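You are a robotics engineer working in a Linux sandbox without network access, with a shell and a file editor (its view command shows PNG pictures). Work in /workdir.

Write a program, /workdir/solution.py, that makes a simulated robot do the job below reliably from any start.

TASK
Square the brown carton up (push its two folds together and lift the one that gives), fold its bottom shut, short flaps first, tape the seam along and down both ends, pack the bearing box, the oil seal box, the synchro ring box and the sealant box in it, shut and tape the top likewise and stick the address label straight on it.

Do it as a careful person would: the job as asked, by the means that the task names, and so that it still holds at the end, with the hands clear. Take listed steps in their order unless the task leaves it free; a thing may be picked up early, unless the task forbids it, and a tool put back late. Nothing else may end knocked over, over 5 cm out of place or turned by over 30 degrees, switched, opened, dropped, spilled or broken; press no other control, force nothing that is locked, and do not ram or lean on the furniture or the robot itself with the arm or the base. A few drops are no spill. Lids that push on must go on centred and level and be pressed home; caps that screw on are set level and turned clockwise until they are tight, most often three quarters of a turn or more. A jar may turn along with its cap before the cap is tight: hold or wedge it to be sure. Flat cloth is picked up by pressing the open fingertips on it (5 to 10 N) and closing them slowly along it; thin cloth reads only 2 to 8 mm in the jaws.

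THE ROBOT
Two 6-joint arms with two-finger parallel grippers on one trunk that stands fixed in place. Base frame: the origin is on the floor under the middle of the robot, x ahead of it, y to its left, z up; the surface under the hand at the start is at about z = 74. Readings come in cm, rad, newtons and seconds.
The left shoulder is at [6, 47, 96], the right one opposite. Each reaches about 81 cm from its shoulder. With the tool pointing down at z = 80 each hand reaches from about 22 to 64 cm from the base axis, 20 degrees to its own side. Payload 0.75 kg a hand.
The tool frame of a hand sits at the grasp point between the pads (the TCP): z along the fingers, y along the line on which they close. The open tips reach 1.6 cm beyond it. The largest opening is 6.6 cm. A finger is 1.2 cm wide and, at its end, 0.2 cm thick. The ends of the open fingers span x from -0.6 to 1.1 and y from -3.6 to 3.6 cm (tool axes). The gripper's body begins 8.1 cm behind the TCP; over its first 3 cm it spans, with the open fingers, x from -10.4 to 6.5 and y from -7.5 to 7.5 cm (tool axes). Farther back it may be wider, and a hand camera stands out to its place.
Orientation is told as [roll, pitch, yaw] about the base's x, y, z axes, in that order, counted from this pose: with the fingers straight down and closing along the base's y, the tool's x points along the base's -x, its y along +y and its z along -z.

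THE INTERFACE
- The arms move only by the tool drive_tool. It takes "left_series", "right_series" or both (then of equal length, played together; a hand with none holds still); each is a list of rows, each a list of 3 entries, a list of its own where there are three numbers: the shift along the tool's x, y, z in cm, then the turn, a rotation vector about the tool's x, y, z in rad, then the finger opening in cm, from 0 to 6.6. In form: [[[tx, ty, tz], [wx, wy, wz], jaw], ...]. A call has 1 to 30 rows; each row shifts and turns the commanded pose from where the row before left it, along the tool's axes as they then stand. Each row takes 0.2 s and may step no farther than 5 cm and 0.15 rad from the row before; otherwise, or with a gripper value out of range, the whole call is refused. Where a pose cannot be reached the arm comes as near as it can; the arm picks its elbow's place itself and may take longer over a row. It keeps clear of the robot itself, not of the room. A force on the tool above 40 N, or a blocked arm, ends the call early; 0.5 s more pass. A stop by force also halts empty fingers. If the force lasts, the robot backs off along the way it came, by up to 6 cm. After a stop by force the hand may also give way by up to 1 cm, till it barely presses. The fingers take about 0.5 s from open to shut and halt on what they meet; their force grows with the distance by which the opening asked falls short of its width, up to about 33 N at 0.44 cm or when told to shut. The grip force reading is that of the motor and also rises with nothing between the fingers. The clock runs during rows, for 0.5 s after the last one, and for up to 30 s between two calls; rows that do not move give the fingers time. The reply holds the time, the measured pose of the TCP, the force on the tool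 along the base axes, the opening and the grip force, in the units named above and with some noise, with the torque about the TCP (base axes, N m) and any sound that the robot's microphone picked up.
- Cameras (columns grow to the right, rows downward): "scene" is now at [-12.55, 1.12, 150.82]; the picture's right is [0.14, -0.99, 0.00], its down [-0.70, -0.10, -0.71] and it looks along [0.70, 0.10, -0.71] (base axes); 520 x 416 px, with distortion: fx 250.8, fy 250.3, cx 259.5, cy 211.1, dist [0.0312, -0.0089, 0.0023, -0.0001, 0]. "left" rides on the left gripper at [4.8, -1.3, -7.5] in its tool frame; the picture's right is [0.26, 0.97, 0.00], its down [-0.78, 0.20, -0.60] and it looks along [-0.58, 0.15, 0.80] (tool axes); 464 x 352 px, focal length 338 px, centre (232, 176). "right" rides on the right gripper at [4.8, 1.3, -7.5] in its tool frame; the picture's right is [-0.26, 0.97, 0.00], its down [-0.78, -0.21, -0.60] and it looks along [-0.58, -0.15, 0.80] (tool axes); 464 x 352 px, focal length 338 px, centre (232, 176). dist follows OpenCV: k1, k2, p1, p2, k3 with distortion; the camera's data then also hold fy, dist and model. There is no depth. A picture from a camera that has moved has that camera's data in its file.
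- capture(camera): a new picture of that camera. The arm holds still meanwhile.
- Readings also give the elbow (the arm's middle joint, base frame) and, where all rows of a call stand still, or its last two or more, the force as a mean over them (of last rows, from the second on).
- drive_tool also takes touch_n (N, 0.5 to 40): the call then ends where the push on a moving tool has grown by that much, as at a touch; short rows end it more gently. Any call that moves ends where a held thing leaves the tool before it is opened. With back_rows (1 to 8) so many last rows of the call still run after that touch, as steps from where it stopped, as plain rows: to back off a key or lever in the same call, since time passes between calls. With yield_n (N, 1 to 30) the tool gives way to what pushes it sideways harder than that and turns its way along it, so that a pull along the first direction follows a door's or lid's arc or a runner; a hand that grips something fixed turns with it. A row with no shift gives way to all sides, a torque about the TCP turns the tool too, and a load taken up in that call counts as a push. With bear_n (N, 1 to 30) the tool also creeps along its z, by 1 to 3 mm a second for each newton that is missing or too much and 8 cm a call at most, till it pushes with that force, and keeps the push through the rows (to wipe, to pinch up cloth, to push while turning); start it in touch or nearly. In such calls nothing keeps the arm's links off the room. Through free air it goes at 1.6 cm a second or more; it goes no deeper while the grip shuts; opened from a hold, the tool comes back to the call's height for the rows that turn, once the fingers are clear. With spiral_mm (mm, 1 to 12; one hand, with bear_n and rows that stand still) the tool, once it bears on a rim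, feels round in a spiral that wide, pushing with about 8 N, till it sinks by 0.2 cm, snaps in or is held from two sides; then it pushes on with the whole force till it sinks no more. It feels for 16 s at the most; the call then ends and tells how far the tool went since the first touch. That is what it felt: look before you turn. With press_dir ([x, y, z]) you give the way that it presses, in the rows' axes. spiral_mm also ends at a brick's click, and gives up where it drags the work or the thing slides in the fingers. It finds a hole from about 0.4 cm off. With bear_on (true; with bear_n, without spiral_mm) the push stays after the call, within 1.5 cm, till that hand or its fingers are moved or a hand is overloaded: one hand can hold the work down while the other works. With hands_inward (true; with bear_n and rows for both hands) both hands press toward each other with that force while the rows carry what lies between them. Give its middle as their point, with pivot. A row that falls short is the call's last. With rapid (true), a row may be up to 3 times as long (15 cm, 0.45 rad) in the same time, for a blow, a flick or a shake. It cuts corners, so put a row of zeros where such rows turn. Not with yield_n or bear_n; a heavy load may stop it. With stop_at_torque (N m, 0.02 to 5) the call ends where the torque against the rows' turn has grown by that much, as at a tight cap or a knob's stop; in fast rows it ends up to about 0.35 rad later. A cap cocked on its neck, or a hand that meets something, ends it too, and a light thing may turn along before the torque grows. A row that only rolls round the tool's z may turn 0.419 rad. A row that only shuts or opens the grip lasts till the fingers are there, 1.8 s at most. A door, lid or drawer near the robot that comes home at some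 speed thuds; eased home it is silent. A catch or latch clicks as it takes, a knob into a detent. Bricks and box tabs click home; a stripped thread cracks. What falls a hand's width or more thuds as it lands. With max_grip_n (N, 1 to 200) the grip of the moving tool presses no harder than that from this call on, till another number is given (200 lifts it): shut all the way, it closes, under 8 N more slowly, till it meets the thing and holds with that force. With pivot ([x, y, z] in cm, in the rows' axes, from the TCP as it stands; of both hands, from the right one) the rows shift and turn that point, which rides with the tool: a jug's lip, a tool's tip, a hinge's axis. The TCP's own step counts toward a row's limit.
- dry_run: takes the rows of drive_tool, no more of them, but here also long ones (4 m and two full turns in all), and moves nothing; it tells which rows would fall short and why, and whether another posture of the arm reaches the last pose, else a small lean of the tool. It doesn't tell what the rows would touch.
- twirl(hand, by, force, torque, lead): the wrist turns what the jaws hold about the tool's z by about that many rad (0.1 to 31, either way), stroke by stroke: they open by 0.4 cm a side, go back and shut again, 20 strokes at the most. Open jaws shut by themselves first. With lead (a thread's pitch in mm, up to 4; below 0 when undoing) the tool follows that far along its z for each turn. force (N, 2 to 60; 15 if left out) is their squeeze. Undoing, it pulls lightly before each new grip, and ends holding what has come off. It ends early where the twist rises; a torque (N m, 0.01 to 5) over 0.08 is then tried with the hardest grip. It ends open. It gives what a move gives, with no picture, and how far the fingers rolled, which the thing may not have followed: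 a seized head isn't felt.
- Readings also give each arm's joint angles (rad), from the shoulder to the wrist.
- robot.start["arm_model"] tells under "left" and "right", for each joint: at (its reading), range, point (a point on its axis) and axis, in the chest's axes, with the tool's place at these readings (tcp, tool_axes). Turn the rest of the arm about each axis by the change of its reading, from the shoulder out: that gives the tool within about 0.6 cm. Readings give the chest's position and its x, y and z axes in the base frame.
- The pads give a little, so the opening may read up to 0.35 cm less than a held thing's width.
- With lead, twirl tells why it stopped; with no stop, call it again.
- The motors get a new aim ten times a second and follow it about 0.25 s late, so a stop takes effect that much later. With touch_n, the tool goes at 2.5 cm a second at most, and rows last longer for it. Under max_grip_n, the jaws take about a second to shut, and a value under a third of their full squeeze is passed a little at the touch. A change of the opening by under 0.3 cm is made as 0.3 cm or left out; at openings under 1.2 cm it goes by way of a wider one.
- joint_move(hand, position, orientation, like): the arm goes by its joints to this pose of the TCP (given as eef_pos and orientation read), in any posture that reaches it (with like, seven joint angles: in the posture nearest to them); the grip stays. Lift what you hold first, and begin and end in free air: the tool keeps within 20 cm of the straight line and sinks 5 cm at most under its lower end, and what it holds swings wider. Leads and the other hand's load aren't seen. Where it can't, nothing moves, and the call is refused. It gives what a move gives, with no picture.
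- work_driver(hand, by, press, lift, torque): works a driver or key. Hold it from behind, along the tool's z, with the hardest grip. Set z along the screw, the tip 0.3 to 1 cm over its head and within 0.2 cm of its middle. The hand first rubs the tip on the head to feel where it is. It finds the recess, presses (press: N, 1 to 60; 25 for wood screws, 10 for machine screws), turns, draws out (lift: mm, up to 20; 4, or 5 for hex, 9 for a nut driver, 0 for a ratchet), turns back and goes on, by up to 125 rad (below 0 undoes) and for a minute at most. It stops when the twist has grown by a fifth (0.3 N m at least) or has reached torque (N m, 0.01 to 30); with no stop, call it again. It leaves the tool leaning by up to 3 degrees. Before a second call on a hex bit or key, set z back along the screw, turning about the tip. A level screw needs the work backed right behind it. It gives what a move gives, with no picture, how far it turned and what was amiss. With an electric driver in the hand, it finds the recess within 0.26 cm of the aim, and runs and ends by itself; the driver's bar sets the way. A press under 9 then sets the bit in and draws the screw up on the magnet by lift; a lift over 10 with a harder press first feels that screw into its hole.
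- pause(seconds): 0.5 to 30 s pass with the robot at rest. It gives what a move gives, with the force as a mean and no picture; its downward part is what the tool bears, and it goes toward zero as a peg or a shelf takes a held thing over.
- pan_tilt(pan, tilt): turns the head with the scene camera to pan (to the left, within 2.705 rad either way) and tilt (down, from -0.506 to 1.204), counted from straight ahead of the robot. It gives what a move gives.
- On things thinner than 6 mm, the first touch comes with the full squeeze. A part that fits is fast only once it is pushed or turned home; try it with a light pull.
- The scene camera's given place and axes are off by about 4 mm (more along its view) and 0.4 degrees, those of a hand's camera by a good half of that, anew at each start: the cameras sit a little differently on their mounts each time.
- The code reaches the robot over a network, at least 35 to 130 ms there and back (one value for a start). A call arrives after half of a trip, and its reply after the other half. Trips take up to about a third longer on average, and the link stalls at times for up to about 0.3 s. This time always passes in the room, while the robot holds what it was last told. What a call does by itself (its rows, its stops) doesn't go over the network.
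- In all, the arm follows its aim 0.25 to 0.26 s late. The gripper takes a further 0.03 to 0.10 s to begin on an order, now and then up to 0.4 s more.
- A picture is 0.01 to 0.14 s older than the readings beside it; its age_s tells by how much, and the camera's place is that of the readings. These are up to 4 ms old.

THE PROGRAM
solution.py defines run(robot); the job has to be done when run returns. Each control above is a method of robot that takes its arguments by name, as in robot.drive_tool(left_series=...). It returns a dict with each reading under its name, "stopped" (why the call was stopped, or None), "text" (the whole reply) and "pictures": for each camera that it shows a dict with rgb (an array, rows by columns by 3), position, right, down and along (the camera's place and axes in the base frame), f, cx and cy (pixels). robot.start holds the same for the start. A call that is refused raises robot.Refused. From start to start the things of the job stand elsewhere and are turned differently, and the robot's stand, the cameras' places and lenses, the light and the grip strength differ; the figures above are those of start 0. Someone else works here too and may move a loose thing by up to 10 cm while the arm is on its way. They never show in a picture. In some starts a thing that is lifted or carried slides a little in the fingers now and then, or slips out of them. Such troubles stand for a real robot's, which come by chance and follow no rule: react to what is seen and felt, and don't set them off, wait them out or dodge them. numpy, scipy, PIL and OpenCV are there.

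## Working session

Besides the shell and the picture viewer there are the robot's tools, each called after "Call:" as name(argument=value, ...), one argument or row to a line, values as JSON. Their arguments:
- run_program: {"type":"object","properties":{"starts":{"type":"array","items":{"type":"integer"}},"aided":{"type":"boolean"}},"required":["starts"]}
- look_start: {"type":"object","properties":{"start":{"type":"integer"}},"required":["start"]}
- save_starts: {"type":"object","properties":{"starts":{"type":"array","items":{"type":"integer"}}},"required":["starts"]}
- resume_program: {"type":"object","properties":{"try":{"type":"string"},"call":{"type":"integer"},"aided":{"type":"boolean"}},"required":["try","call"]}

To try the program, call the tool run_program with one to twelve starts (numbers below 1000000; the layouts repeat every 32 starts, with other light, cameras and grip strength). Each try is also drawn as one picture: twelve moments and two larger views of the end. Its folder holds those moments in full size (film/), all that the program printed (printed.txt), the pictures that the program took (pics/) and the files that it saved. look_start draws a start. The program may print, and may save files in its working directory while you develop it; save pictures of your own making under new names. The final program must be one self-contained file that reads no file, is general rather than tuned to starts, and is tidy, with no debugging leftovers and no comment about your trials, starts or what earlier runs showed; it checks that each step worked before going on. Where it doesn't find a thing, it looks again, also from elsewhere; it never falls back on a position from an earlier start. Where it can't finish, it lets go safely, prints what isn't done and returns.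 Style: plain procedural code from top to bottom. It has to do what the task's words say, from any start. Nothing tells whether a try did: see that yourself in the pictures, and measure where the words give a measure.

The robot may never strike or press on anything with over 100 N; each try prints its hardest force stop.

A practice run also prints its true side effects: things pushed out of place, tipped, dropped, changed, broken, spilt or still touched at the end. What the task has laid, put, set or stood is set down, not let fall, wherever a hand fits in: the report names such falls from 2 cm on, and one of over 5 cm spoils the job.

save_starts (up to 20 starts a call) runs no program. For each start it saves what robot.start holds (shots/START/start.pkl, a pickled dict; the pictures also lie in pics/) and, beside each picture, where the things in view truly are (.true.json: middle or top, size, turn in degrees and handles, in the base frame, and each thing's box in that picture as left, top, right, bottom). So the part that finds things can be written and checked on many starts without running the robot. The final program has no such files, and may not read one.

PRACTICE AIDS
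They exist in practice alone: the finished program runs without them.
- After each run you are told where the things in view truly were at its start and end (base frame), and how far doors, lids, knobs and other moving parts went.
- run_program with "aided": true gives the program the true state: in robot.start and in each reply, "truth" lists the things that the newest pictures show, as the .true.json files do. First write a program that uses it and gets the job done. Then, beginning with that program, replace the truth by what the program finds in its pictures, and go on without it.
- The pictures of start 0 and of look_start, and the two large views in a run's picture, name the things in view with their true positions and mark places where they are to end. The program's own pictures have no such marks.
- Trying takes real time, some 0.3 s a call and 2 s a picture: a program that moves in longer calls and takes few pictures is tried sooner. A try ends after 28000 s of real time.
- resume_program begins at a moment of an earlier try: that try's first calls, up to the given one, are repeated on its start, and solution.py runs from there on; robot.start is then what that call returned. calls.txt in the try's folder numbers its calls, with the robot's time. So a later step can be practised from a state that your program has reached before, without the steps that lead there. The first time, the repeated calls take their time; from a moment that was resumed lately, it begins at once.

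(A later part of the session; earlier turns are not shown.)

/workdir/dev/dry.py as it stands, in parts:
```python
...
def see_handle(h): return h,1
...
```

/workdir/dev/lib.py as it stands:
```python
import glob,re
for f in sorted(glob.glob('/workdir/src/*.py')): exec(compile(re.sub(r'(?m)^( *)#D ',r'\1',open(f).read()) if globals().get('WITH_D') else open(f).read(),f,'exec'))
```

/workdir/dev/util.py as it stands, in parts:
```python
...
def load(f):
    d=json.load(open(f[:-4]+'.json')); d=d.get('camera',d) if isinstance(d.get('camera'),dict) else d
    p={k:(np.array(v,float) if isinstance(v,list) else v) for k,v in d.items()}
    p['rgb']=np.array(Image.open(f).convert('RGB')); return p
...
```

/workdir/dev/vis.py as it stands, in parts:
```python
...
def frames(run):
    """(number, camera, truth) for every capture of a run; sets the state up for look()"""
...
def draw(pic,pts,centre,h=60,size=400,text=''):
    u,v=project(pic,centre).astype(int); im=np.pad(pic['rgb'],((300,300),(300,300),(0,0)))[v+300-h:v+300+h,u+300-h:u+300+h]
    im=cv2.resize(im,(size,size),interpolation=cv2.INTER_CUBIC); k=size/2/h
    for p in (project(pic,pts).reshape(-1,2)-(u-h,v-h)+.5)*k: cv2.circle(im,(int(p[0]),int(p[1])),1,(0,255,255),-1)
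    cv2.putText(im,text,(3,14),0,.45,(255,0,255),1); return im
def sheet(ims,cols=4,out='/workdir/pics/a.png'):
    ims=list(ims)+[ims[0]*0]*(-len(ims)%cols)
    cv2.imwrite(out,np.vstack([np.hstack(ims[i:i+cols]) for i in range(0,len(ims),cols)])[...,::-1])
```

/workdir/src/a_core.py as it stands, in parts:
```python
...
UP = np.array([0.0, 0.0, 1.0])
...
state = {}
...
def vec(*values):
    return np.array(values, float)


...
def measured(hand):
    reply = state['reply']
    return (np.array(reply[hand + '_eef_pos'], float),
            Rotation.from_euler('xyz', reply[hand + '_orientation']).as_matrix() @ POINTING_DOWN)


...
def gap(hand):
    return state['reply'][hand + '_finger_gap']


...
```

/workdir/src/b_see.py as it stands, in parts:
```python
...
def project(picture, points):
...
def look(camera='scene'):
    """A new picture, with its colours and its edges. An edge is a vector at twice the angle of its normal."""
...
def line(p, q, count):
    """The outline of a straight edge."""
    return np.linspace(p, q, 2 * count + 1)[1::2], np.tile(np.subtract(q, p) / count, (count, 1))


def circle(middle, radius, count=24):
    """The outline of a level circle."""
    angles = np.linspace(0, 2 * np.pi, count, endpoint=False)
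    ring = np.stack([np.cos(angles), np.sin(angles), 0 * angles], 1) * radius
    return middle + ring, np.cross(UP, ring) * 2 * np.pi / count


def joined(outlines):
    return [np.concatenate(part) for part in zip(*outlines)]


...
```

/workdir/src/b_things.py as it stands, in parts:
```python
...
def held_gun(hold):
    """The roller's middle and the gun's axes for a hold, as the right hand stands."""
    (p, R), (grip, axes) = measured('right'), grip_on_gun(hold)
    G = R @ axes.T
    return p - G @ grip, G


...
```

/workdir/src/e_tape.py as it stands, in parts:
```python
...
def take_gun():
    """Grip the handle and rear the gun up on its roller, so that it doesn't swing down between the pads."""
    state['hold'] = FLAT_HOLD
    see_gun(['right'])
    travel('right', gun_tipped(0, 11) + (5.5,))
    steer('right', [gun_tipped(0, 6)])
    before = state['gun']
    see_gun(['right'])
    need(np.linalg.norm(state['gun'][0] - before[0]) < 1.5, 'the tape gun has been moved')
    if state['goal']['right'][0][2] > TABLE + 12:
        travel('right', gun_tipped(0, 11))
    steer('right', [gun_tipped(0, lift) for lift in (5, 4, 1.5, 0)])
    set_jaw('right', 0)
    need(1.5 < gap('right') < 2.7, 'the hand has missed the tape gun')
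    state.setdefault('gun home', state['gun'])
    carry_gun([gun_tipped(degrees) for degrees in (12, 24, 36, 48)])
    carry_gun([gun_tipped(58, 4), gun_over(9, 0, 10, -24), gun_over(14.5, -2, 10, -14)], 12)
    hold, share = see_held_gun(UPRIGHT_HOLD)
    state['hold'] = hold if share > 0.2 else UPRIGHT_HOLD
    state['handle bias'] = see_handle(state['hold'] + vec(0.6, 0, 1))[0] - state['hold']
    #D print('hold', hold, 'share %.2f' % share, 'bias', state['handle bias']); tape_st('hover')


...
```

Call:
run_program(
  starts=[0,1,20,12,15,3],
  aided=true,
)

```text
start 0: the program ran to its end; ended at 188 s after 137 calls; force stops 3, the hardest at 40 N; side effects: none; picture: runs/089_start0/film.png
truly, at the start (base frame, cm): bearing box middle [50.3, 20.5, 76.0], turned 23.0 degrees; brown carton inside top [40.3, -7.1, 81.8], turned -66.0 degrees; oil seal box middle [41.1, 17.6, 75.9], turned 14.0 degrees; synchro ring box middle [45.7, 33.7, 76.4], turned 16.0 degrees; sealant box middle [36.8, 30.1, 76.3], turned 111.0 degrees; address label middle [64.8, 17.3, 81.5], turned -101.0 degrees; order board middle [43.0, 26.9, 74.4], turned 19.0 degrees; brown carton left bottom flap middle [35.2, -5.6, 74.8], turned to 0.0 degrees (shut 90.0, open 0.0); brown carton front bottom flap middle [36.3, -8.9, 74.2], turned to 0.0 degrees (shut 90.0, open 0.0); brown carton left wall middle [42.9, -2.0, 74.8], turned to 2.0 degrees (shut 90.0, open 0.0); brown carton back bottom flap middle [42.5, -22.6, 75.1], turned to 0.0 degrees (shut 90.0, open 0.0); label feeder middle [67.3, 16.8, 77.7], turned -101.0 degrees; brown carton left top flap middle [50.6, 1.5, 74.8], turned to 0.0 degrees (shut 90.0, open 0.0); brown carton front top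 flap middle [52.5, -1.6, 74.2], turned to 0.0 degrees (shut 90.0, open 0.0); brown carton back wall middle [50.6, -18.9, 75.1], turned to 178.0 degrees (shut 90.0, open 0.0); brown carton back top flap middle [58.6, -15.2, 75.1], turned to 0.0 degrees (shut 90.0, open 0.0)
truly, at the end (base frame, cm): bearing box middle [50.3, 20.5, 76.0], turned 23.0 degrees; oil seal box middle [41.3, 18.2, 75.9], turned 15.0 degrees; synchro ring box middle [45.7, 33.7, 76.4], turned 16.0 degrees; address label middle [64.8, 17.3, 81.5], turned -101.0 degrees; red tape gun middle [50.2, -44.9, 76.9], turned -4.0 degrees; order board middle [43.0, 26.9, 74.4], turned 19.0 degrees
truly, parts that move: brown carton left bottom flap turns from 90 (shut) to 0 (open) degrees: 0 at the start, 0 to 64.9 on the way, 27.7 at the end; brown carton front bottom flap turns from 90 (shut) to 0 (open) degrees: 0 at the start, -26.7 to 5.5 on the way, -11.9 at the end; brown carton left wall turns from 90 (shut) to 0 (open) degrees: 2 at the start, 2 to 135.1 on the way, 73.5 at the end; brown carton back bottom flap turns from 90 (shut) to 0 (open) degrees: 0 at the start, -7.8 to 0.1 on the way, -0.3 at the end; brown carton left top flap turns from 90 (shut) to 0 (open) degrees: 0 at the start, 0 to 0 on the way, -0 at the end; brown carton front top flap turns from 90 (shut) to 0 (open) degrees: 0 at the start, -11 to 6.4 on the way, -0.2 at the end; brown carton back wall turns from 90 (shut) to 0 (open) degrees: 178 at the start, 45 to 178 on the way, 106.5 at the end; brown carton back top flap turns from 90 (shut) to 0 (open) degrees: 0 at the start, -0.4 to 1.4 on the way, 1.3 at the end
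Stopped, as the carton is nowhere to be seen. Not done: shutting and taping its bottom, turning it over, opening its top, packing the bearing box, packing the oil seal box, packing the synchro ring bo

start 1: the program ran to its end; ended at 164 s after 115 calls; force stops 2, the hardest at 40 N; side effects: none; picture: runs/089_start1/film.png
truly, at the start (base frame, cm): bearing box middle [42.1, 18.5, 76.0], turned -5.0 degrees; brown carton inside top [37.8, -8.2, 81.8], turned -75.0 degrees; oil seal box middle [32.6, 20.3, 75.9], turned -14.0 degrees; synchro ring box middle [44.2, 32.3, 76.4], turned -12.0 degrees; sealant box middle [34.7, 33.3, 76.3], turned 83.0 degrees; address label middle [58.0, 22.0, 81.5], turned -86.0 degrees; brown carton left bottom flap middle [33.0, -5.9, 74.8], turned to 0.0 degrees (shut 90.0, open 0.0); brown carton front bottom flap middle [33.6, -9.3, 74.2], turned to 0.0 degrees (shut 90.0, open 0.0); brown carton left wall middle [41.2, -3.6, 74.8], turned to 2.0 degrees (shut 90.0, open 0.0); brown carton left top flap middle [49.4, -1.4, 74.8], turned to 0.0 degrees (shut 90.0, open 0.0); brown carton front top flap middle [50.7, -4.7, 74.2], turned to 0.0 degrees (shut 90.0, open 0.0); order board middle [38.7, 27.6, 74.4], turned -9.0 degrees; brown carton back bottom flap middle [37.5, -23.8, 75.1], turned to 0.0 degrees (shut 90.0, open 0.0); brown carton back wall middle [46.1, -21.5, 75.1], turned to 178.0 degrees (shut 90.0, open 0.0); label feeder middle [60.6, 22.1, 77.7], turned -86.0 degrees; brown carton back top flap middle [54.7, -19.1, 75.1], turned to 0.0 degrees (shut 90.0, open 0.0)
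truly, at the end (base frame, cm): synchro ring box middle [44.2, 32.3, 76.4], turned -12.0 degrees; address label middle [58.0, 22.0, 81.5], turned -86.0 degrees; red tape gun middle [45.9, -41.1, 76.9], turned 0.0 degrees; order board middle [38.7, 27.6, 74.4], turned -9.0 degrees
truly, parts that move: brown carton left bottom flap turns from 90 (shut) to 0 (open) degrees: 0 at the start, -0.4 to 52 on the way, 23 at the end; brown carton front bottom flap turns from 90 (shut) to 0 (open) degrees: 0 at the start, -16 to 4 on the way, -3.9 at the end; brown carton left wall turns from 90 (shut) to 0 (open) degrees: 2 at the start, 2 to 135.1 on the way, 74.9 at the end; brown carton left top flap turns from 90 (shut) to 0 (open) degrees: 0 at the start, 0 to 0.1 on the way, 0.1 at the end; brown carton front top flap turns from 90 (shut) to 0 (open) degrees: 0 at the start, -3 to 3.9 on the way, 0.4 at the end; brown carton back bottom flap turns from 90 (shut) to 0 (open) degrees: 0 at the start, -6.9 to 0 on the way, -0.6 at the end; brown carton back wall turns from 90 (shut) to 0 (open) degrees: 178 at the start, 45 to 178 on the way, 105.1 at the end; brown carton back top flap turns from 90 (shut) to 0 (open) degrees: 0 at the start, -1.2 to 0.4 on the way, 0.4 at the end
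Stopped, as the carton is nowhere to be seen. Not done: shutting and taping its bottom, turning it over, opening its top, packing the bearing box, packing the oil seal box, packing the synchro ring bo

start 20: the program ran to its end; ended at 434 s after 324 calls; force stops 5, the hardest at 49 N; side effects: sp board was pushed out of place; picture: runs/089_start20/film.png
truly, at the start (base frame, cm): brown carton middle [41.9, -12.1, 74.2], turned -113.0 degrees; bearing box middle [32.0, 12.1, 76.0], turned -87.0 degrees; brown carton inside top [37.8, -10.3, 81.8], turned -113.0 degrees; oil seal box middle [32.6, 21.6, 75.9], turned -96.0 degrees; synchro ring box middle [46.0, 11.8, 76.4], turned -94.0 degrees; sealant box middle [45.8, 21.4, 76.3], turned 1.0 degrees; address label middle [61.2, 11.9, 81.5], turned -83.0 degrees; order board middle [40.7, 16.7, 74.4], turned -91.0 degrees; brown carton front bottom flap middle [33.7, -8.6, 74.2], turned to 0.0 degrees (shut 90.0, open 0.0); brown carton left bottom flap middle [35.5, -5.5, 74.8], turned to 0.0 degrees (shut 90.0, open 0.0); brown carton left wall middle [43.3, -8.8, 74.8], turned to 2.0 degrees (shut 90.0, open 0.0); brown carton back bottom flap middle [28.0, -22.5, 75.1], turned to 0.0 degrees (shut 90.0, open 0.0); brown carton back wall middle [36.2, -25.9, 75.1], turned to 178.0 degrees (shut 90.0, open 0.0); brown carton left top flap middle [51.1, -12.1, 74.8], turned to 0.0 degrees (shut 90.0, open 0.0); brown carton front top flap middle [50.1, -15.5, 74.2], turned to 0.0 degrees (shut 90.0, open 0.0); brown carton back top flap middle [44.4, -29.3, 75.1], turned to 0.0 degrees (shut 90.0, open 0.0)
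truly, at the end (base frame, cm): synchro ring box middle [47.6, 18.3, 76.4], turned -93.0 degrees; sealant box middle [46.9, 27.8, 76.3], turned 2.0 degrees; address label middle [64.3, 13.7, 81.5], turned -84.0 degrees; carton leaflet middle [75.9, -19.0, 87.3], turned -99.0 degrees; label feeder middle [64.4, 13.2, 77.7], turned -86.0 degrees; red tape gun middle [44.0, -46.8, 76.9], turned -2.0 degrees; order board middle [42.1, 23.1, 74.4], turned -89.0 degrees
truly, parts that move: brown carton front bottom flap turns from 90 (shut) to 0 (open) degrees: 0 at the start, -12.4 to 86.8 on the way, 86.7 at the end; brown carton left bottom flap turns from 90 (shut) to 0 (open) degrees: 0 at the start, -0.1 to 129.2 on the way, 89.2 at the end; brown carton left wall turns from 90 (shut) to 0 (open) degrees: 2 at the start, 2 to 135 on the way, 89.3 at the end; brown carton back bottom flap turns from 90 (shut) to 0 (open) degrees: 0 at the start, -5.4 to 90.3 on the way, 89.4 at the end; brown carton back wall turns from 90 (shut) to 0 (open) degrees: 178 at the start, 45 to 178 on the way, 90.8 at the end; brown carton left top flap turns from 90 (shut) to 0 (open) degrees: 0 at the start, 0 to 2.8 on the way, 0.3 at the end; brown carton front top flap turns from 90 (shut) to 0 (open) degrees: 0 at the start, -2.2 to 11.2 on the way, 4.2 at the end; brown carton back top flap turns from 90 (shut) to 0 (open) degrees: 0 at the start, -2.6 to 6.3 on the way, -0.9 at the end
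Stopped, as the short flaps do not stay under the long one. Not done: shutting and taping its bottom, turning it over, opening its top, packing the bearing box, packing the oil seal box, packing the s

start 12: the program ran to its end; ended at 329 s after 240 calls; force stops 1, the hardest at 40 N; side effects: none; picture: runs/089_start12/film.png
truly, at the start (base frame, cm): bearing box middle [32.1, 9.9, 76.0], turned -84.0 degrees; brown carton inside top [43.3, -14.3, 81.8], turned -98.0 degrees; oil seal box middle [32.1, 19.5, 75.9], turned -93.0 degrees; synchro ring box middle [46.1, 10.3, 76.4], turned -91.0 degrees; sealant box middle [45.3, 19.9, 76.3], turned 4.0 degrees; address label middle [61.7, 11.3, 81.5], turned -91.0 degrees; brown carton back bottom flap middle [36.8, -28.6, 75.1], turned to 0.0 degrees (shut 90.0, open 0.0); brown carton front bottom flap middle [38.9, -13.7, 74.2], turned to 0.0 degrees (shut 90.0, open 0.0); brown carton left bottom flap middle [39.8, -10.3, 74.8], turned to 0.0 degrees (shut 90.0, open 0.0); brown carton back wall middle [45.6, -29.8, 75.1], turned to 178.0 degrees (shut 90.0, open 0.0); brown carton left wall middle [48.2, -11.5, 74.8], turned to 2.0 degrees (shut 90.0, open 0.0); brown carton back top flap middle [54.4, -31.1, 75.1], turned to 0.0 degrees (shut 90.0, open 0.0); brown carton front top flap middle [56.5, -16.2, 74.2], turned to 0.0 degrees (shut 90.0, open 0.0); brown carton left top flap middle [56.6, -12.7, 74.8], turned to 0.0 degrees (shut 90.0, open 0.0); order board middle [40.5, 14.9, 74.4], turned -88.0 degrees; red tape gun middle [44.4, -49.7, 76.9], turned -9.0 degrees
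truly, at the end (base frame, cm): bearing box middle [32.1, 9.9, 76.0], turned -84.0 degrees; oil seal box middle [32.1, 19.5, 75.9], turned -93.0 degrees; synchro ring box middle [46.1, 10.3, 76.4], turned -91.0 degrees; sealant box middle [45.3, 19.9, 76.3], turned 4.0 degrees; address label middle [61.7, 11.3, 81.5], turned -91.0 degrees; red tape gun middle [44.9, -49.8, 76.9], turned -9.0 degrees
truly, parts that move: brown carton back bottom flap turns from 90 (shut) to 0 (open) degrees: 0 at the start, -8.5 to 90.4 on the way, 89.8 at the end; brown carton front bottom flap turns from 90 (shut) to 0 (open) degrees: 0 at the start, -14.6 to 87.9 on the way, 87.7 at the end; brown carton left bottom flap turns from 90 (shut) to 0 (open) degrees: 0 at the start, 0 to 116.2 on the way, 89.7 at the end; brown carton back wall turns from 90 (shut) to 0 (open) degrees: 178 at the start, 45 to 178 on the way, 90.1 at the end; brown carton left wall turns from 90 (shut) to 0 (open) degrees: 2 at the start, 2 to 135.1 on the way, 89.9 at the end; brown carton back top flap turns from 90 (shut) to 0 (open) degrees: 0 at the start, -4.3 to 4.1 on the way, 4.1 at the end; brown carton front top flap turns from 90 (shut) to 0 (open) degrees: 0 at the start, -8.1 to 6 on the way, -0.1 at the end; brown carton left top flap turns from 90 (shut) to 0 (open) degrees: 0 at the start, -0.1 to 0 on the way, -0.1 at the end
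Stopped, as the short flaps do not stay under the long one. Not done: shutting and taping its bottom, turning it over, opening its top, packing the bearing box, packing the oil seal box, packing the s

start 15: the program ran to its end; ended at 379 s after 284 calls; force stops 0; side effects: none; picture: runs/089_start15/film.png
truly, at the start (base frame, cm): brown carton middle [42.5, -2.5, 74.2], turned -90.0 degrees; bearing box middle [33.5, 17.7, 76.0], turned -86.0 degrees; brown carton inside top [38.0, -2.5, 81.8], turned -90.0 degrees; oil seal box middle [33.8, 27.3, 75.9], turned -95.0 degrees; synchro ring box middle [47.5, 17.7, 76.4], turned -93.0 degrees; sealant box middle [47.0, 27.3, 76.3], turned 2.0 degrees; address label middle [63.4, 18.0, 81.5], turned -90.0 degrees; order board middle [42.0, 22.5, 74.4], turned -90.0 degrees; brown carton left bottom flap middle [34.0, 1.0, 74.8], turned to 0.0 degrees (shut 90.0, open 0.0); brown carton front bottom flap middle [33.6, -2.5, 74.2], turned to 0.0 degrees (shut 90.0, open 0.0); brown carton back bottom flap middle [33.6, -17.5, 75.1], turned to 0.0 degrees (shut 90.0, open 0.0); brown carton left wall middle [42.5, 1.0, 74.8], turned to 2.0 degrees (shut 90.0, open 0.0); brown carton back wall middle [42.5, -17.5, 75.1], turned to 178.0 degrees (shut 90.0, open 0.0); brown carton left top flap middle [51.0, 1.0, 74.8], turned to 0.0 degrees (shut 90.0, open 0.0); label feeder middle [66.0, 18.0, 77.7], turned -90.0 degrees; brown carton front top flap middle [51.4, -2.5, 74.2], turned to 0.0 degrees (shut 90.0, open 0.0)
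truly, at the end (base frame, cm): brown carton middle [44.8, -6.6, 86.6], turned -179.0 degrees; bearing box middle [33.5, 17.8, 76.0], turned -86.0 degrees; oil seal box middle [33.8, 27.4, 75.9], turned -95.0 degrees; synchro ring box middle [47.5, 17.8, 76.4], turned -93.0 degrees; sealant box middle [47.0, 27.4, 76.3], turned 2.0 degrees; address label middle [63.4, 18.0, 81.5], turned -90.0 degrees; brown carton back wall middle [44.8, -21.9, 86.6], turned to 91.2 degrees (shut 90.0, open 0.0); red tape gun middle [45.7, -40.1, 76.9], turned 0.0 degrees
truly, parts that move: brown carton left bottom flap turns from 90 (shut) to 0 (open) degrees: 0 at the start, -0.1 to 123.6 on the way, 90 at the end; brown carton front bottom flap turns from 90 (shut) to 0 (open) degrees: 0 at the start, -4.7 to 90.1 on the way, 88.6 at the end; brown carton back bottom flap turns from 90 (shut) to 0 (open) degrees: 0 at the start, -7.5 to 90.3 on the way, 89.9 at the end; brown carton left wall turns from 90 (shut) to 0 (open) degrees: 2 at the start, 2 to 135 on the way, 88.8 at the end; brown carton back wall turns from 90 (shut) to 0 (open) degrees: 178 at the start, 45 to 178 on the way, 91.2 at the end; brown carton left top flap turns from 90 (shut) to 0 (open) degrees: 0 at the start, 0 to 2.4 on the way, 1.2 at the end; brown carton front top flap turns from 90 (shut) to 0 (open) degrees: 0 at the start, -18 to 2.5 on the way, -4.9 at the end; brown carton back top flap turns from 90 (shut) to 0 (open) degrees: 0 at the start, -0.9 to 15.2 on the way, 7 at the end
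Stopped, as the short flaps do not stay under the long one. Not done: shutting and taping its bottom, turning it over, opening its top, packing the bearing box, packing the oil seal box, packing the s

start 3: the program ran to its end; ended at 190 s after 135 calls; force stops 2, the hardest at 42 N; side effects: none; picture: runs/089_start3/film.png
truly, at the start (base frame, cm): brown carton middle [37.2, -10.2, 74.2], turned -68.0 degrees; bearing box middle [52.1, 23.1, 76.0], turned 70.0 degrees; brown carton inside top [33.1, -11.9, 81.8], turned -68.0 degrees; oil seal box middle [48.0, 14.4, 75.9], turned 61.0 degrees; synchro ring box middle [39.3, 28.7, 76.4], turned 63.0 degrees; sealant box middle [35.9, 19.7, 76.3], turned 158.0 degrees; address label middle [64.0, 16.6, 81.5], turned -85.0 degrees; order board middle [42.4, 22.1, 74.4], turned 66.0 degrees; brown carton left bottom flap middle [28.0, -10.2, 74.8], turned to 0.0 degrees (shut 90.0, open 0.0); brown carton left wall middle [35.8, -7.0, 74.8], turned to 2.0 degrees (shut 90.0, open 0.0); brown carton front bottom flap middle [29.0, -13.6, 74.2], turned to 0.0 degrees (shut 90.0, open 0.0); brown carton left top flap middle [43.7, -3.7, 74.8], turned to 0.0 degrees (shut 90.0, open 0.0); brown carton front top flap middle [45.4, -6.8, 74.2], turned to 0.0 degrees (shut 90.0, open 0.0); brown carton back bottom flap middle [34.7, -27.5, 75.1], turned to 0.0 degrees (shut 90.0, open 0.0); brown carton back wall middle [42.9, -24.1, 75.1], turned to 178.0 degrees (shut 90.0, open 0.0); brown carton back top flap middle [51.1, -20.7, 75.1], turned to 0.0 degrees (shut 90.0, open 0.0)
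truly, at the end (base frame, cm): brown carton middle [43.2, -9.5, 86.6], turned 159.0 degrees; bearing box middle [52.1, 23.1, 76.0], turned 70.0 degrees; oil seal box middle [48.0, 14.4, 75.9], turned 61.0 degrees; synchro ring box middle [39.3, 28.7, 76.4], turned 63.0 degrees; sealant box middle [35.9, 19.7, 76.3], turned 158.0 degrees; address label middle [64.0, 16.6, 81.5], turned -85.0 degrees; brown carton left wall middle [51.1, -20.7, 86.6], turned to 91.5 degrees (shut 90.0, open 0.0); brown carton front top flap middle [43.2, -9.4, 77.8], turned to -1.1 degrees (shut 90.0, open 0.0); brown carton left top flap middle [51.1, -20.7, 78.2], turned to 0.0 degrees (shut 90.0, open 0.0); red tape gun middle [43.4, -49.4, 76.9], turned -4.0 degrees; carton leaflet middle [77.1, -16.4, 87.3], turned -74.0 degrees
truly, parts that move: brown carton left bottom flap turns from 90 (shut) to 0 (open) degrees: 0 at the start, 0 to 14.8 on the way, 6.2 at the end; brown carton left wall turns from 90 (shut) to 0 (open) degrees: 2 at the start, 2 to 135.1 on the way, 91.5 at the end; brown carton front bottom flap turns from 90 (shut) to 0 (open) degrees: 0 at the start, -4 to 5.1 on the way, 1.4 at the end; brown carton left top flap turns from 90 (shut) to 0 (open) degrees: 0 at the start, 0 to 0 on the way, 0 at the end; brown carton front top flap turns from 90 (shut) to 0 (open) degrees: 0 at the start, -5.9 to 1.4 on the way, -1.1 at the end; brown carton back bottom flap turns from 90 (shut) to 0 (open) degrees: 0 at the start, -5.8 to 2.2 on the way, 1.4 at the end; brown carton back wall turns from 90 (shut) to 0 (open) degrees: 178 at the start, 45 to 178 on the way, 88.5 at the end; brown carton back top flap turns from 90 (shut) to 0 (open) degrees: 0 at the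 start, 0 to 4.1 on the way, 2.6 at the end
Stopped, as the short flaps do not stay under the long one. Not done: shutting and taping its bottom, turning it over, opening its top, packing the bearing box, packing the oil seal box, packing the s
```

```bash
cd /workdir; for s in 0 1 3; do echo == $s; sed -n '/MARK 3/,$p' runs/089_start$s/out.txt | sed -E 's/ +/ /g; s/\[ /[/g; s/share//' | cut -c1-165 | head -9; done; for s in 12 15; do echo == $s;  sed -n '/MARK 3/,$p' runs/089_start$s/out.txt | sed -E 's/ +/ /g; s/\[ /[/g; s/share//' | cut -c1-175 | head -26 | grep -v "SAW.*yaw [-0-9]*  0.[0-9]* |"; done
```

```text
== 0
MARK 3 shutting and taping its bottom call 78 t 106 cpu 11
#79 SAW [42.2 -11. ] yaw 7  0.44 walls 87 left 0 right -1 far -3 | c [42.3 -10.9 86.6] yaw -173 up 0/-90 th 88 
#84 SAW [42.2 -11. ] yaw 7  0.42 | c [42.3 -10.9 86.6] yaw -173 up 0/-90 th 88 
#89 out c [42.3 -11. 86.6] yaw -174 up -0/-90 th 88 fB6 l [35.3 -7.1 99.8] r [55.7 -9.4 98.9]
#94 STOP drive_tool stopped in row 2 (right hand): the force on the tool passed its limit at 40 N (the readings are from after the
#97 deep c [38.7 -11.2 86.6] yaw -175 up -0/-90 th 65 fB-27 lB51 l [35.3 -6.8 98.3] r [50.3 -10.2 91.4]
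Once more, as the far short flap does not go in
#103 SAW [37.6 -11.7] yaw -4  0.50 walls 74 left 0 right 0 far 27 | c [37.8 -11.5 86.6] yaw 176 up 0/-90 th 73 fB-12 lB26
#106 SAW [37.6 -11.6] yaw -4  0.47 | c [37.9 -11.5 86.6] yaw 176 up -0/-90 th 73 fB-12 lB26
== 1
MARK 3 shutting and taping its bottom call 79 t 110 cpu 11
#80 SAW [43.5 -11.1] yaw 3  0.40 walls 88 left 0 right -1 far -4 | c [43.8 -11. 86.6] yaw -177 up 0/-90 th 90 
#84 SAW [43.6 -11.1] yaw 3  0.42 | c [43.8 -11. 86.6] yaw -177 up -0/-90 th 90 
#89 out c [43.8 -11.1 86.7] yaw -177 up -0/-90 th 90 fB4 l [36.8 -6.8 100.2] r [57.1 -10.5 99. ]
#94 STOP drive_tool stopped in row 3 (right hand): the force on the tool passed its limit at 40 N (the readings are from after the
#97 STOP drive_tool stopped in row 3 (right hand): the force on the tool passed its limit at 40 N (the readings are from after the
#99 deep c [42. -10.5 86.6] yaw 179 up 0/-90 th 80 fB-10 fT4 lB52 l [37.2 -6.6 99.6] r [51.5 -10.3 93. ]
Once more, as the far short flap does not go in
#105 SAW [48.1 -19.4] yaw 1  0.16 walls 87 left -24 right 60 far 51 | c [34.1 0.1 85. ] yaw -122 up -75/0 th 75 fB-4 lB23
== 3
MARK 3 shutting and taping its bottom call 66 t 95 cpu 10
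#67 SAW [42.8 -10.7] yaw 5  0.43 walls 88 left 0 right -1 far -4 | c [42.9 -10.7 86.6] yaw -176 up 0/-90 th 90 
#72 SAW [42.8 -10.6] yaw 5  0.42 | c [42.9 -10.6 86.6] yaw -176 up 0/-90 th 90 
#77 out c [43. -10.7 86.6] yaw -176 up -0/-90 th 90 fB5 l [36. -6.7 100.2] r [56.3 -9.4 98.6]
#81 STOP drive_tool stopped in row 2 (right hand): the force on the tool passed its limit at 42 N (the readings are from after the
#83 STOP drive_tool stopped in row 9 (right hand): the force on the tool passed its limit at 40 N (the readings are from after the
#84 deep c [39.9 -11.3 86.6] yaw -177 up -0/-90 th 67 fB-2 lB11 l [36.1 -6.6 100.6] r [51.7 -10.2 97.8]
Once more, as the far short flap does not go in
#90 SAW [40. -12.2] yaw 2  0.43 walls 74 left -2 right -1 far 48 | c [40.4 -12.2 86.6] yaw -179 up -0/-90 th 74 lB6
== 12
MARK 3 shutting and taping its bottom call 65 t 93 cpu 9
#66 SAW [42. -9.7] yaw 6  0.44 walls 88 left -1 right -2 far -3 | c [42.1 -9.7 86.6] yaw -175 up 0/-90 th 89 bB-2
#76 out c [42.2 -9.7 86.6] yaw -175 up -0/-90 th 89 bB-2 fB3 l [35. -5.5 99.4] r [55.5 -8.3 99. ]
#81 STOP drive_tool stopped in row 3 (right hand): the force on the tool passed its limit at 40 N (the readings are from after the
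#84 deep c [41.3 -9.7 86.6] yaw 180 up -0/-90 th 88 bB-2 fB-5 fT2 lB116 l [35.2 -5.2 99.1] r [49.2 -8.8 89.6]
#88 SAW [41.2 -9.9] yaw -0  0.50 walls 88 left -1 right -1 far 48 | c [41.3 -9.9 86.6] yaw 180 up 0/-90 th 87 fB-3 lB61
#97 out c [41.3 -9.8 86.6] yaw 180 up 0/-90 th 87 lB61 l [48.2 -4.8 99.4] r [27.4 -9.8 99.6]
#103 deep c [41.6 -9.9 86.6] yaw 180 up -0/-90 th 89 lB61 rB128 l [48.2 -4.9 99.4] r [34.6 -10.1 88.6]
#107 SAW [41.3 -9.8] yaw 1  0.52 walls 87 left 2 right -1 far 46 | c [41.4 -9.8 86.6] yaw -180 up -0/-90 th 87 lB61 rB68
#119 hold c [41.3 -9.9 86.6] yaw -180 up -0/-90 th 87 bB-5 lB84 rB103 l [48.1 -4.9 99.4] r [44.2 -12.7 90.2]
#120 left c [41.2 -9.9 86.6] yaw 180 up -0/-90 th 88 bB-8 fB41 lB89 rB106 l [48.1 -10.7 97.5] r [44. -12.7 89.7]
#122 down c [41. -9.6 86.6] yaw 180 up -0/-90 th 87 bB-2 bT3 fB78 lB89 rB88 l [48. -12.9 93.4] r [42.4 -12.7 102.2]
#125 SAW [40.9 -9.4] yaw -0  0.55 walls 90 left 44 right -4 far 90 near 79 | c [41. -9.6 86.6] yaw -180 up -0/-90 th 88 bB-2 fB40 fT2 lB88 rB83
#133 right c [40.7 -9.1 86.6] yaw 178 up -0/-90 th 90 bB90 fB50 fT6 lB92 rB90 l [36.5 -9.9 96.7] r [44.8 -6.4 92.3]
#135 face c [40.7 -9.2 86.6] yaw 178 up -0/-90 th 90 bB90 fB50 lB90 rB90 l [36.5 -10. 96.7] r [45.2 -10.8 92.9]
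#136 both c [40.7 -9.7 86.6] yaw 178 up -0/-90 th 90 bB90 bT3 fB87 lB90 rB90 l [36.7 -12.2 92.3] r [45.2 -10.7 92.9]
#138 held c [40.7 -9.8 86.6] yaw 178 up 0/-90 th 90 bB90 bT3 fB87 lB90 rB90 l [36.7 -12.2 92.4]
#139 SAW [40.4 -9.7] yaw -2  0.42 right 78 | c [40.7 -9.8 86.6] yaw 178 up -0/-90 th 90 bB90 bT3 fB87 lB90 rB90
hold [18.43 1.02 0.62]  0.35 bias [0.34 1.22 1.03]
#160 hover nom [14.1 -12.5 -1.9] true [15.1 -13. -1.8] trim [0.1 -0. 1.7] gap 2.19 hold [18.4 1. 0.6] c [40.7 -9.9 86.6] yaw 178 up 0/-90 th 90 bB90 fB88 lB90 rB90
 watch [-0.2 -0.4 0.4]  0.42
#165 beside nom [12.4 0. -5.4] true [13.3 -0.6 -5.5] trim [-0.4 -0.1 3.2] gap 2.19 hold [18.4 1. 0.6] c [40.7 -9.9 86.6] yaw 178 up 0/-90 th 90 bB90 fB88 lB90 rB90
#171 wall 8.2 nom [9.5 -0.1 -5. ] true [12.8 -0.5 -5.2] trim [-0.4 1.1 2.8] gap 2.32 hold [18.4 1. 0.6] c [40.7 -9.9 86.6] yaw 178 up 0/-90 th 90 bB90 fB88 lB90 rB90
== 15
MARK 3 shutting and taping its bottom call 69 t 92 cpu 8
#70 SAW [43.7 -11. ] yaw 5  0.45 walls 82 left -1 right -1 far -4 | c [43.8 -11. 86.6] yaw -176 up 0/-90 th 84 
#80 out c [43.9 -11. 86.6] yaw -175 up -0/-90 th 84 fB2 l [36.7 -6.4 98.8] r [57.2 -9.6 98.1]
#86 deep c [43.9 -10.8 86.6] yaw -177 up -0/-90 th 87 fT2 lB123 l [36.6 -6.4 98.7] r [50. -10. 88.5]
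#90 SAW [43.8 -11. ] yaw 4  0.48 walls 87 left 2 right 2 far 48 | c [43.9 -10.9 86.6] yaw -177 up 0/-90 th 88 fT2 lB66
#99 out c [43.9 -10.9 86.7] yaw -177 up 0/-90 th 88 lB66 l [50.5 -5.6 98.9] r [30.3 -11.8 99.8]
#105 deep c [44.4 -11. 86.6] yaw -177 up 0/-90 th 91 lB66 rB123 l [50.5 -5.6 98.9] r [37.1 -11.5 88.6]
#109 SAW [43.9 -10.9] yaw 4  0.57 walls 87 left 2 right 0 far 68 | c [43.9 -10.9 86.6] yaw -176 up -0/-90 th 88 lB66 rB64
#121 hold c [43.5 -11.1 86.6] yaw -177 up -0/-90 th 88 bB-4 lB82 rB94 l [50. -5.7 98.9] r [47. -13.5 90.5]
#122 left c [43.4 -11.7 86.6] yaw -178 up 0/-90 th 89 bT5 fB16 lB83 rB94 l [50.8 -10.9 98.2] r [47. -13.8 90.3]
#124 down c [43.5 -13.7 86.5] yaw -178 up 1/-89 th 87 fB17 fT-18 lB88 rB72 l [51.4 -13.1 98.1] r [45.1 -13.7 101.8]
#127 SAW [43.2 -12.1] yaw 2  0.51 walls 87 left 5 right -1 far 81 near 61 | c [43.3 -12.3 86.6] yaw -179 up 0/-90 th 88 fB5 fT-5 lB80 rB64
Once more, as the short flaps do not stay under the long one
#130 SAW [43.2 -12.1] yaw 2  0.50 walls 87 left 6 right -1 far 81 | c [43.3 -12.3 86.6] yaw -179 up 0/-90 th 88 fB5 fT-5 lB80 rB64
#141 hold c [42.7 -12.4 86.6] yaw 179 up 0/-90 th 88 bB-3 bT7 fB3 lB82 rB94 l [49.7 -7.8 98.8] r [46.1 -14.9 90.4]
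#142 left c [42.6 -13.1 86.5] yaw 179 up -0/-90 th 89 bB2 bT12 fB14 lB83 rB94 l [50.2 -12.1 98.2] r [46.1 -15.1 90.2]
#144 down c [43.2 -14.6 86.7] yaw 179 up 2/-88 th 88 fB15 fT-14 lB84 lT2 rB73 l [51.4 -13.9 98.4] r [44.3 -15. 102. ]
#147 SAW [42.5 -13.4] yaw -1  0.51 walls 88 left 10 right -1 far 74 near 58 | c [42.6 -13.7 86.6] yaw 178 up 0/-90 th 89 fB5 fT-5 lB72 rB64
Once more, as the short flaps do not stay under the long one
#150 SAW [42.5 -13.4] yaw -2  0.51 walls 88 left 8 right -1 far 74 | c [42.6 -13.7 86.6] yaw 178 up 0/-90 th 89 fB5 fT-5 lB72 rB64
#162 hold c [42.3 -13.9 86.6] yaw 177 up 0/-90 th 88 bT9 fB5 lB83 rB96 l [49.4 -9.7 98.7] r [45.2 -16.2 90.3]
```

```bash
cd /workdir && cat > dev/o.sh <<'E'
#!/bin/bash
# o.sh run start...: compact out.txt; env F=first line regex, X=exclude, G=include, W=width, N=max lines
for s in "${@:2}"; do echo "== $s"; sed -n "/${F:-MARK}/,\$p" /workdir/runs/$(printf %03d $1)_start$s/out.txt | sed -E 's/ +/ /g; s/\[ /[/g; s/ \]/]/g; s/drive_tool stopped in //; s/the force on the tool passed its limit at//; s/\(the readings.*//; s/Not done:.*//; s/ up -?0\/-?(90|0)//; s/share //; s/\. / /g; s/\.\]/]/g' | grep -Ev "${X:-zzzz}" | grep -E "${G:-.}" | cut -c1-${W:-150} | head -${N:-200}; done
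E
F="#171" N=16 W=200 dev/o.sh 89 12; F="MARK 3" X="SAW" N=34 W=190 dev/o.sh 89 20
```

```text
== 12
#171 wall 8.2 nom [9.5 -0.1 -5] true [12.8 -0.5 -5.2] trim [-0.4 1.1 2.8] gap 2.32 hold [18.4 1 0.6] c [40.7 -9.9 86.6] yaw 178 th 90 bB90 fB88 lB90 rB90
#176 on 8.2 nom [8.6 0.4 0.4] true [11.9 0.1 0.4] trim [-0.4 0.6 3] gap 2.32 hold [18.4 1 0.6] c [40.7 -10 86.6] yaw 178 th 90 bB90 fB88 lB90 rB90
#179 over nom [9.3 -0.5 0.4] true [12 -0.9 0.6] trim [-1.2 0.5 2.5] gap 2.25 hold [18.4 1 0.6] c [40.7 -9.9 86.6] yaw 178 th 90 bB90 fB88 lB90 rB90
 watch [0.5 -0.3 3.2] 0.42
#184 top nom [1.6 -0.1 0.9] true [2.6 -2.9 1.2] trim [-0.5 0.2 0.1] gap 2.16 hold [18.9 0.7 3.8] c [40.7 -9.9 86.6] yaw 178 th 90 bB90 fB88 lB90 rB90
 watch [0.1 -0.1 1] 0.49
#193 top nom [-12.7 -0.1 0.1] true [-10.1 -5.2 1.3] trim [-0.4 -0.1 -0.1] gap 2.32 hold [19 0.6 4.9] c [40.7 -9.9 86.6] yaw 178 th 90 bB90 fB88 lB90 rB90
 watch [0.1 0.1 -0.7] 0.45
#198 lean nom [-13.6 0.5 -1.2] true [-14.2 -4.7 -1.9] trim [0.5 -0 0.8] gap 2.16 hold [19 0.6 4.9] c [40.7 -9.9 86.6] yaw 178 th 90 bB90 fB88 lB90 rB90
#206 wall 8.2 nom [-9 0.4 -1.8] true [-11.8 -6.1 -3.9] trim [0.5 -0 1.3] gap 2.37 hold [19 0.6 4.9] c [41.6 -10 86.6] yaw -179 th 90 bB90 fB88 lB90 rB90
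#208 on 8.0 nom [-8.8 0.2 -4] true [-11.5 -6.4 -5.9] trim [0.5 -0.4 0.6] gap 2.37 hold [19 0.6 4.9] c [41.5 -10 86.6] yaw -179 th 90 bB90 fB88 lB90 rB90
#214 away nom [-16.5 -11.8 -1.6] true [-19 -17.6 -1.9] trim [-0.2 -0.1 0.8] gap 2.35 hold [19 0.6 4.9] c [42.9 -10.3 86.6] yaw -176 th 90 bB90 fB88 lB90 rB90
gun back ([44.9, -49.8, 76.9], -9.0, 0)
#227 SAW [42.6 -10.2] yaw 5 0.47 | c [42.9 -10.3 86.6] yaw -175 th 90 bB90 rB90
tape [0.24, 0.24, 0.0]
Once more, as the tape does not cover the seam
== 20
MARK 3 shutting and taping its bottom call 124 t 166 cpu 16
#135 out c [42.6 -11.4 86.6] yaw -176 th 83 fB3 l [35.7 -6.8 99.1] r [56.1 -10.3 98.7]
#140 STOP row 3 (right hand):  40 N 
#143 deep c [42 -10.1 86.6] yaw 176 th 87 fB-4 fT3 lB129 l [35.9 -6.6 98.5] r [49.5 -10.8 88.5]
#156 out c [42.2 -10.3 86.6] yaw 176 th 89 fB2 lB67 l [49.5 -5.2 99.3] r [28.6 -9.5 99.8]
#162 deep c [42.5 -10.3 86.6] yaw 176 th 91 fB2 fT2 lB67 rB125 l [49.5 -5.2 99.3] r [35.8 -10.2 88.6]
#178 hold c [42 -10.4 86.6] yaw 176 th 88 lB79 rB97 l [49.4 -5.2 99.3] r [45 -13.5 90.3]
#179 left c [41.8 -11.7 86.6] yaw 173 th 92 bB8 bT6 fB29 lB81 rB98 l [48.9 -11.6 98.2] r [45 -13.8 90.2]
#181 down c [41.7 -10.2 86.6] yaw 172 th 90 fB78 lB89 rB89 l [48.6 -13.9 93.2] r [42.7 -12.9 102.3]
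#192 right c [41.4 -8.7 86.6] yaw 171 th 90 bB82 fB41 fT11 lB89 rB89 l [37.2 -9.6 96.7] r [46 -6.7 93.5]
#194 face c [41.2 -8.9 86.6] yaw 170 th 90 bB90 fB42 lB90 rB90 l [37 -9.7 96.8] r [45.8 -11.2 93.1]
#195 both c [41.1 -9.2 86.6] yaw 170 th 90 bB90 fB75 lB90 rB90 l [36.7 -12.2 93.3] r [45.8 -11.1 93.1]
#199 held c [41.2 -8.6 86.6] yaw 171 th 90 bB84 bT-3 fB80 lB89 rB89 l [36.8 -11.8 92.5]
hold [19.42 -0.28 0.68] 0.37 bias [-0.69 -0.4 -0.15]
#221 hover nom [14.4 -12.9 -2.6] true [14 -12.6 -2.1] trim [0.3 0 1.6] gap 2.18 hold [19.4 -0.3 0.7] c [41.2 -8.8 86.6] yaw 171 th 89 bB83 fB80 lB89 rB89
 watch [-0.3 -0 -0.5] 0.40
#226 beside nom [12.5 0 -4.9] true [12.2 0.1 -4.3] trim [-0.5 -0.1 3.4] gap 2.18 hold [19.4 -0.3 0.7] c [41.2 -8.8 86.6] yaw 171 th 89 bB83 fB80 lB89 rB89
#232 wall 8.2 nom [10.5 -0.2 -4.9] true [11.8 -0.2 -4.3] trim [-0.3 1.5 2.7] gap 2.28 hold [19.4 -0.3 0.7] c [41.2 -8.8 86.6] yaw 171 th 89 bB83 fB80 lB89 rB89
#237 on 8.6 nom [8.9 0.4 -0.3] true [11.1 0.6 0.3] trim [-0.4 0.4 3.5] gap 2.34 hold [19.4 -0.3 0.7] c [41.2 -8.8 86.6] yaw 171 th 89 bB83 fB80 lB89 rB89
#240 over nom [10.4 -1 0.2] true [11 -0.2 0.9] trim [-1.8 1 3] gap 2.24 hold [19.4 -0.3 0.7] c [41.2 -8.8 86.6] yaw 171 th 89 bB83 fB80 lB89 rB89
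 watch [-0.4 0 0.4] 0.45
#245 top nom [3 -1 0.9] true [2.9 -0.1 1.4] trim [-1.4 0.6 0.6] gap 2.17 hold [19.4 -0.3 0.7] c [41.2 -8.9 86.6] yaw 171 th 89 bB86 fB87 rB90
 watch [0.1 -0 -0.7] 0.52
#254 top nom [-12.8 0.2 0.3] true [-11.8 0 1.4] trim [-0.2 -0.2 -0.5] gap 2.24 hold [19.4 -0.3 0.7] c [40.7 -8.9 87] yaw 171 up -2/-88 th 89 bB88 fB87 rB90
 watch [-0.4 0.1 -0.1] 0.52
#259 lean nom [-13.7 0.1 -2.1] true [-14.8 0.4 -1.3] trim [-0.2 0.1 0.7] gap 2.17 hold [19.4 -0.3 0.7] c [41.6 -9 86.6] yaw 172 th 89 bB88 fB87 rB90
#268 wall 7.0 nom [-8.2 -0 -2] true [-9.4 0.3 -1.2] trim [-0.2 0.4 1.6] gap 2.17 hold [19.4 -0.3 0.7] c [45.3 -9.6 86.6] yaw 173 th 89 bB88 fB87 rB90
#270 on 6.0 nom [-6.6 0.2 -3.9] true [-7.8 0.7 -3.1] trim [-0.2 0.3 1.4] gap 2.17 hold [19.4 -0.3 0.7] c [46.9 -9.9 86.6] yaw 173 th 89 bB88 fB87 rB90
#276 away nom [-16.6 -11.7 -1.3] true [-17.1 -11.4 -0.5] trim [-0 -0.3 1.1] gap 2.17 hold [19.4 -0.3 0.7] c [47.3 -9.9 86.6] yaw 174 th 89 bB88 fB87 rB90
gun back ([44.0, -46.8, 76.9], -2.0, 0)
tape [0.81, 0.81, 0.0]
Once more, as the tape does not cover the seam
Once more, as the short flaps do not stay under the long one
#307 STOP row 4 (right hand):  40 N 
```

```bash
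cd /workdir && cat > /tmp/t1.py <<'E'
exec(open('/workdir/dev/vis.py').read())
ims=[]
for run in ('089_start12','089_start20'):
  for n,cam,T in frames(run):
    if not (158<n<200 if '12' in run else 219<n<260) : continue
    pic=look(cam)
    if cam=='scene':
        ims.append(draw(pic,np.zeros((1,3)),measured('right')[0]-8*UP,h=60,size=300,text=str(n))); continue
    im=pic['rgb'].copy()
    if 'handle bias' in state:
        seen,sh=see_handle(state['hold']+state['handle bias']); r,G=held_gun(seen)
        corners = [vec(-16.1, 3.3 + side * 1.05, 1.5) for side in (-1, 1)]
        pts=joined([line(*corners, 12)] + [line(corner - vec(7, 0, 0), corner, 20) for corner in corners])[0]
        for p in project(pic,r+pts@G.T): cv2.circle(im,(int(p[0]),int(p[1])),2,(0,255,255),-1)
    im=cv2.resize(im,(300,228)); im=np.pad(im,((0,72),(0,0),(0,0))); cv2.putText(im,'%d gap %.2f'%(n,gap('right')),(3,250),0,.5,(255,0,255),1); ims.append(im)
sheet(ims,len(ims)//2 if len(ims)<=12 else 6)
E
python3 /tmp/t1.py; ls runs/089_start12/film
```

```text
00_0s.png
01_8s.png
02_36s.png
03_68s.png
04_94s.png
05_125s.png
06_149s.png
07_199s.png
08_242s.png
09_303s.png
10_317s.png
11_329s.png
```

View /workdir/pics/a.png

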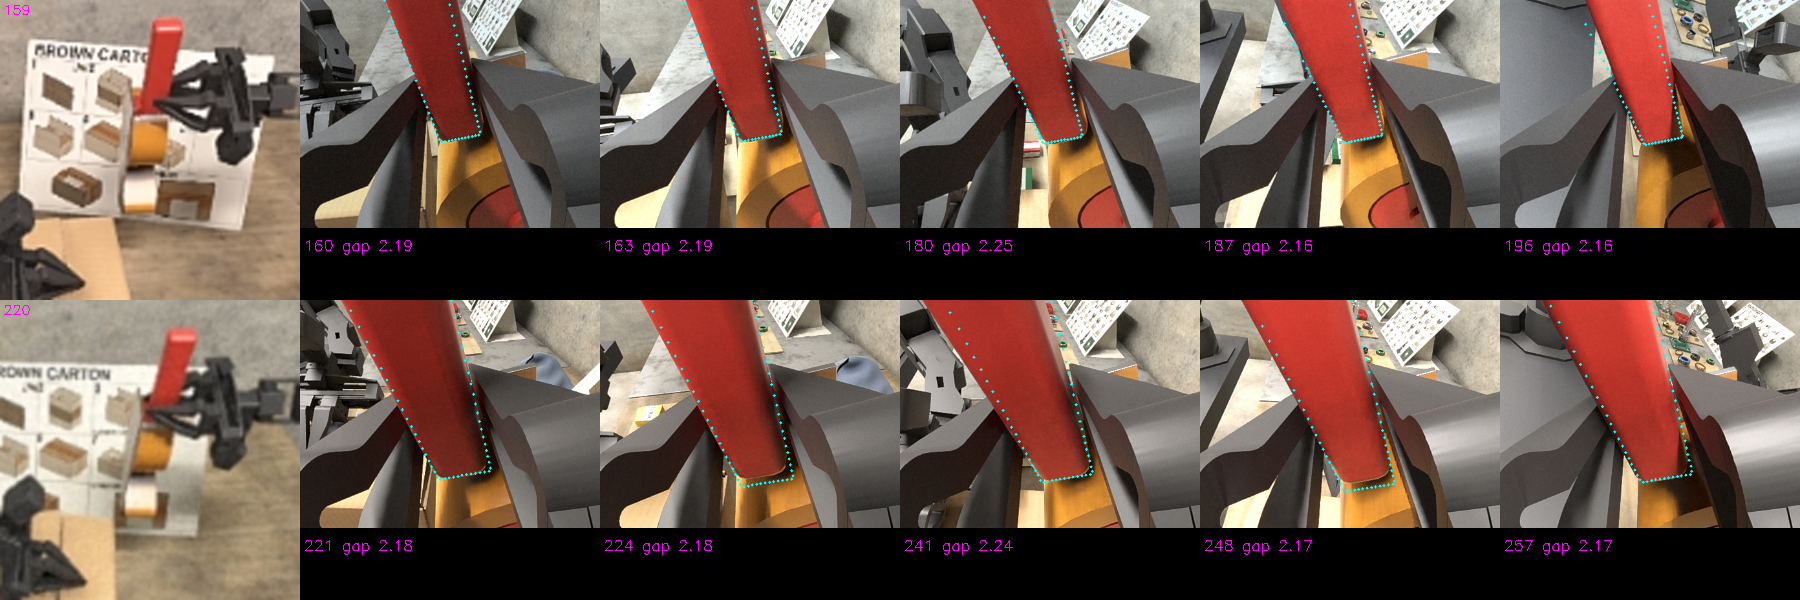

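```bash
cd /workdir && cat > /tmp/t4.py <<'E'
exec(open('/workdir/dev/vis.py').read())
def holds(run,a,b):
    D=pickle.load(open(glob.glob('/workdir/runs/%s'%run)[0]+'/log.pkl','rb'))
    for n,name,aim,args,out,*_ in D['calls']:
        if a<=n<=b and 'right_eef_pos' in out:
            state['reply']=out; p,R=measured('right'); t=[t for t in out.get('truth',[]) if t['name']=='red tape gun']
            if t:
                h=vec(*t[0]['handles'][0]); c=vec(*t[0]['centre']); d=R.T@(c-h); hh=R.T@(h-p)
                print(n,'z %.1f'%p[2],'handle',hh.round(1),'at x=0: z %.1f'%(hh[2]-hh[0]*d[2]/d[0]),'swing %.0f'%np.degrees(np.arctan2(d[2],-d[0])),'twist %.0f'%(np.degrees(np.arctan2(abs(d[1]),-d[0]))-10.3),'gap',out['right_finger_gap'],out['right_grasp_force'])
if __name__=='__main__':
    holds('089_start12',146,160); holds('089_start20',207,220)
E
python3 /tmp/t4.py
```

```text
147 z 81.2 handle [5.2 0.1 4.3] at x=0: z 4.3 swing -0 twist -0 gap 5.52 0.1
148 z 80.1 handle [5.2 0.  3.2] at x=0: z 3.2 swing -0 twist -0 gap 5.52 0.0
149 z 77.8 handle [5.3 0.  0.8] at x=0: z 0.9 swing 0 twist -0 gap 5.52 0.0
150 z 76.3 handle [ 5.3  0.  -0.7] at x=0: z -0.6 swing 0 twist -0 gap 5.52 0.1
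151 z 76.2 handle [ 5.4 -0.2 -0.7] at x=0: z -0.7 swing 0 twist 0 gap 2.19 27.2
152 z 79.8 handle [ 4.9 -0.3  2.2] at x=0: z 1.4 swing -8 twist 1 gap 2.32 27.4
153 z 85.6 handle [ 4.8 -0.4  1.7] at x=0: z 1.5 swing -3 twist 3 gap 2.23 26.4
154 z 88.8 handle [ 4.8 -0.5  1.8] at x=0: z 1.6 swing -3 twist 3 gap 2.21 26.8
155 z 91.4 handle [ 4.7 -0.5  1.8] at x=0: z 1.5 swing -3 twist 3 gap 2.19 27.1
156 z 96.8 handle [ 4.7 -0.4  1.6] at x=0: z 1.4 swing -2 twist 3 gap 2.19 26.8
157 z 109.5 handle [5.2 0.2 0.8] at x=0: z 0.8 swing -1 twist 2 gap 2.19 26.8
158 z 108.9 handle [5.1 0.4 0.8] at x=0: z 0.7 swing -2 twist 1 gap 2.19 26.8
208 z 81.2 handle [ 5.2 -0.1  4.3] at x=0: z 4.3 swing -0 twist -0 gap 5.49 0.0
209 z 80.2 handle [5.4 0.  3.3] at x=0: z 3.3 swing -0 twist 0 gap 5.49 0.1
210 z 77.8 handle [5.3 0.1 0.9] at x=0: z 0.9 swing -0 twist 0 gap 5.49 0.1
211 z 76.2 handle [ 5.3  0.1 -0.7] at x=0: z -0.7 swing -0 twist -0 gap 5.49 0.0
212 z 76.1 handle [ 5.3  0.1 -0.8] at x=0: z -0.8 swing -0 twist 0 gap 2.22 29.7
213 z 79.9 handle [ 5.6 -0.3 -0.4] at x=0: z -0.6 swing -2 twist 2 gap 2.19 29.9
214 z 85.5 handle [ 5.4 -0.2 -1. ] at x=0: z -0.5 swing 5 twist 1 gap 2.19 30.1
215 z 88.8 handle [ 5.3 -0.3 -0.9] at x=0: z -0.4 swing 5 twist 1 gap 2.18 29.9
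216 z 91.4 handle [ 5.3 -0.2 -0.8] at x=0: z -0.3 swing 5 twist -0 gap 2.18 30.1
217 z 96.8 handle [ 5.1 -0.2 -0.6] at x=0: z -0.3 swing 4 twist -0 gap 2.18 30.2
218 z 109.3 handle [ 4.7 -0.7 -0.4] at x=0: z -0.2 swing 3 twist 1 gap 2.18 29.8
219 z 109.1 handle [ 4.7 -0.7 -0.4] at x=0: z -0.1 swing 3 twist 1 gap 2.18 29.6
```

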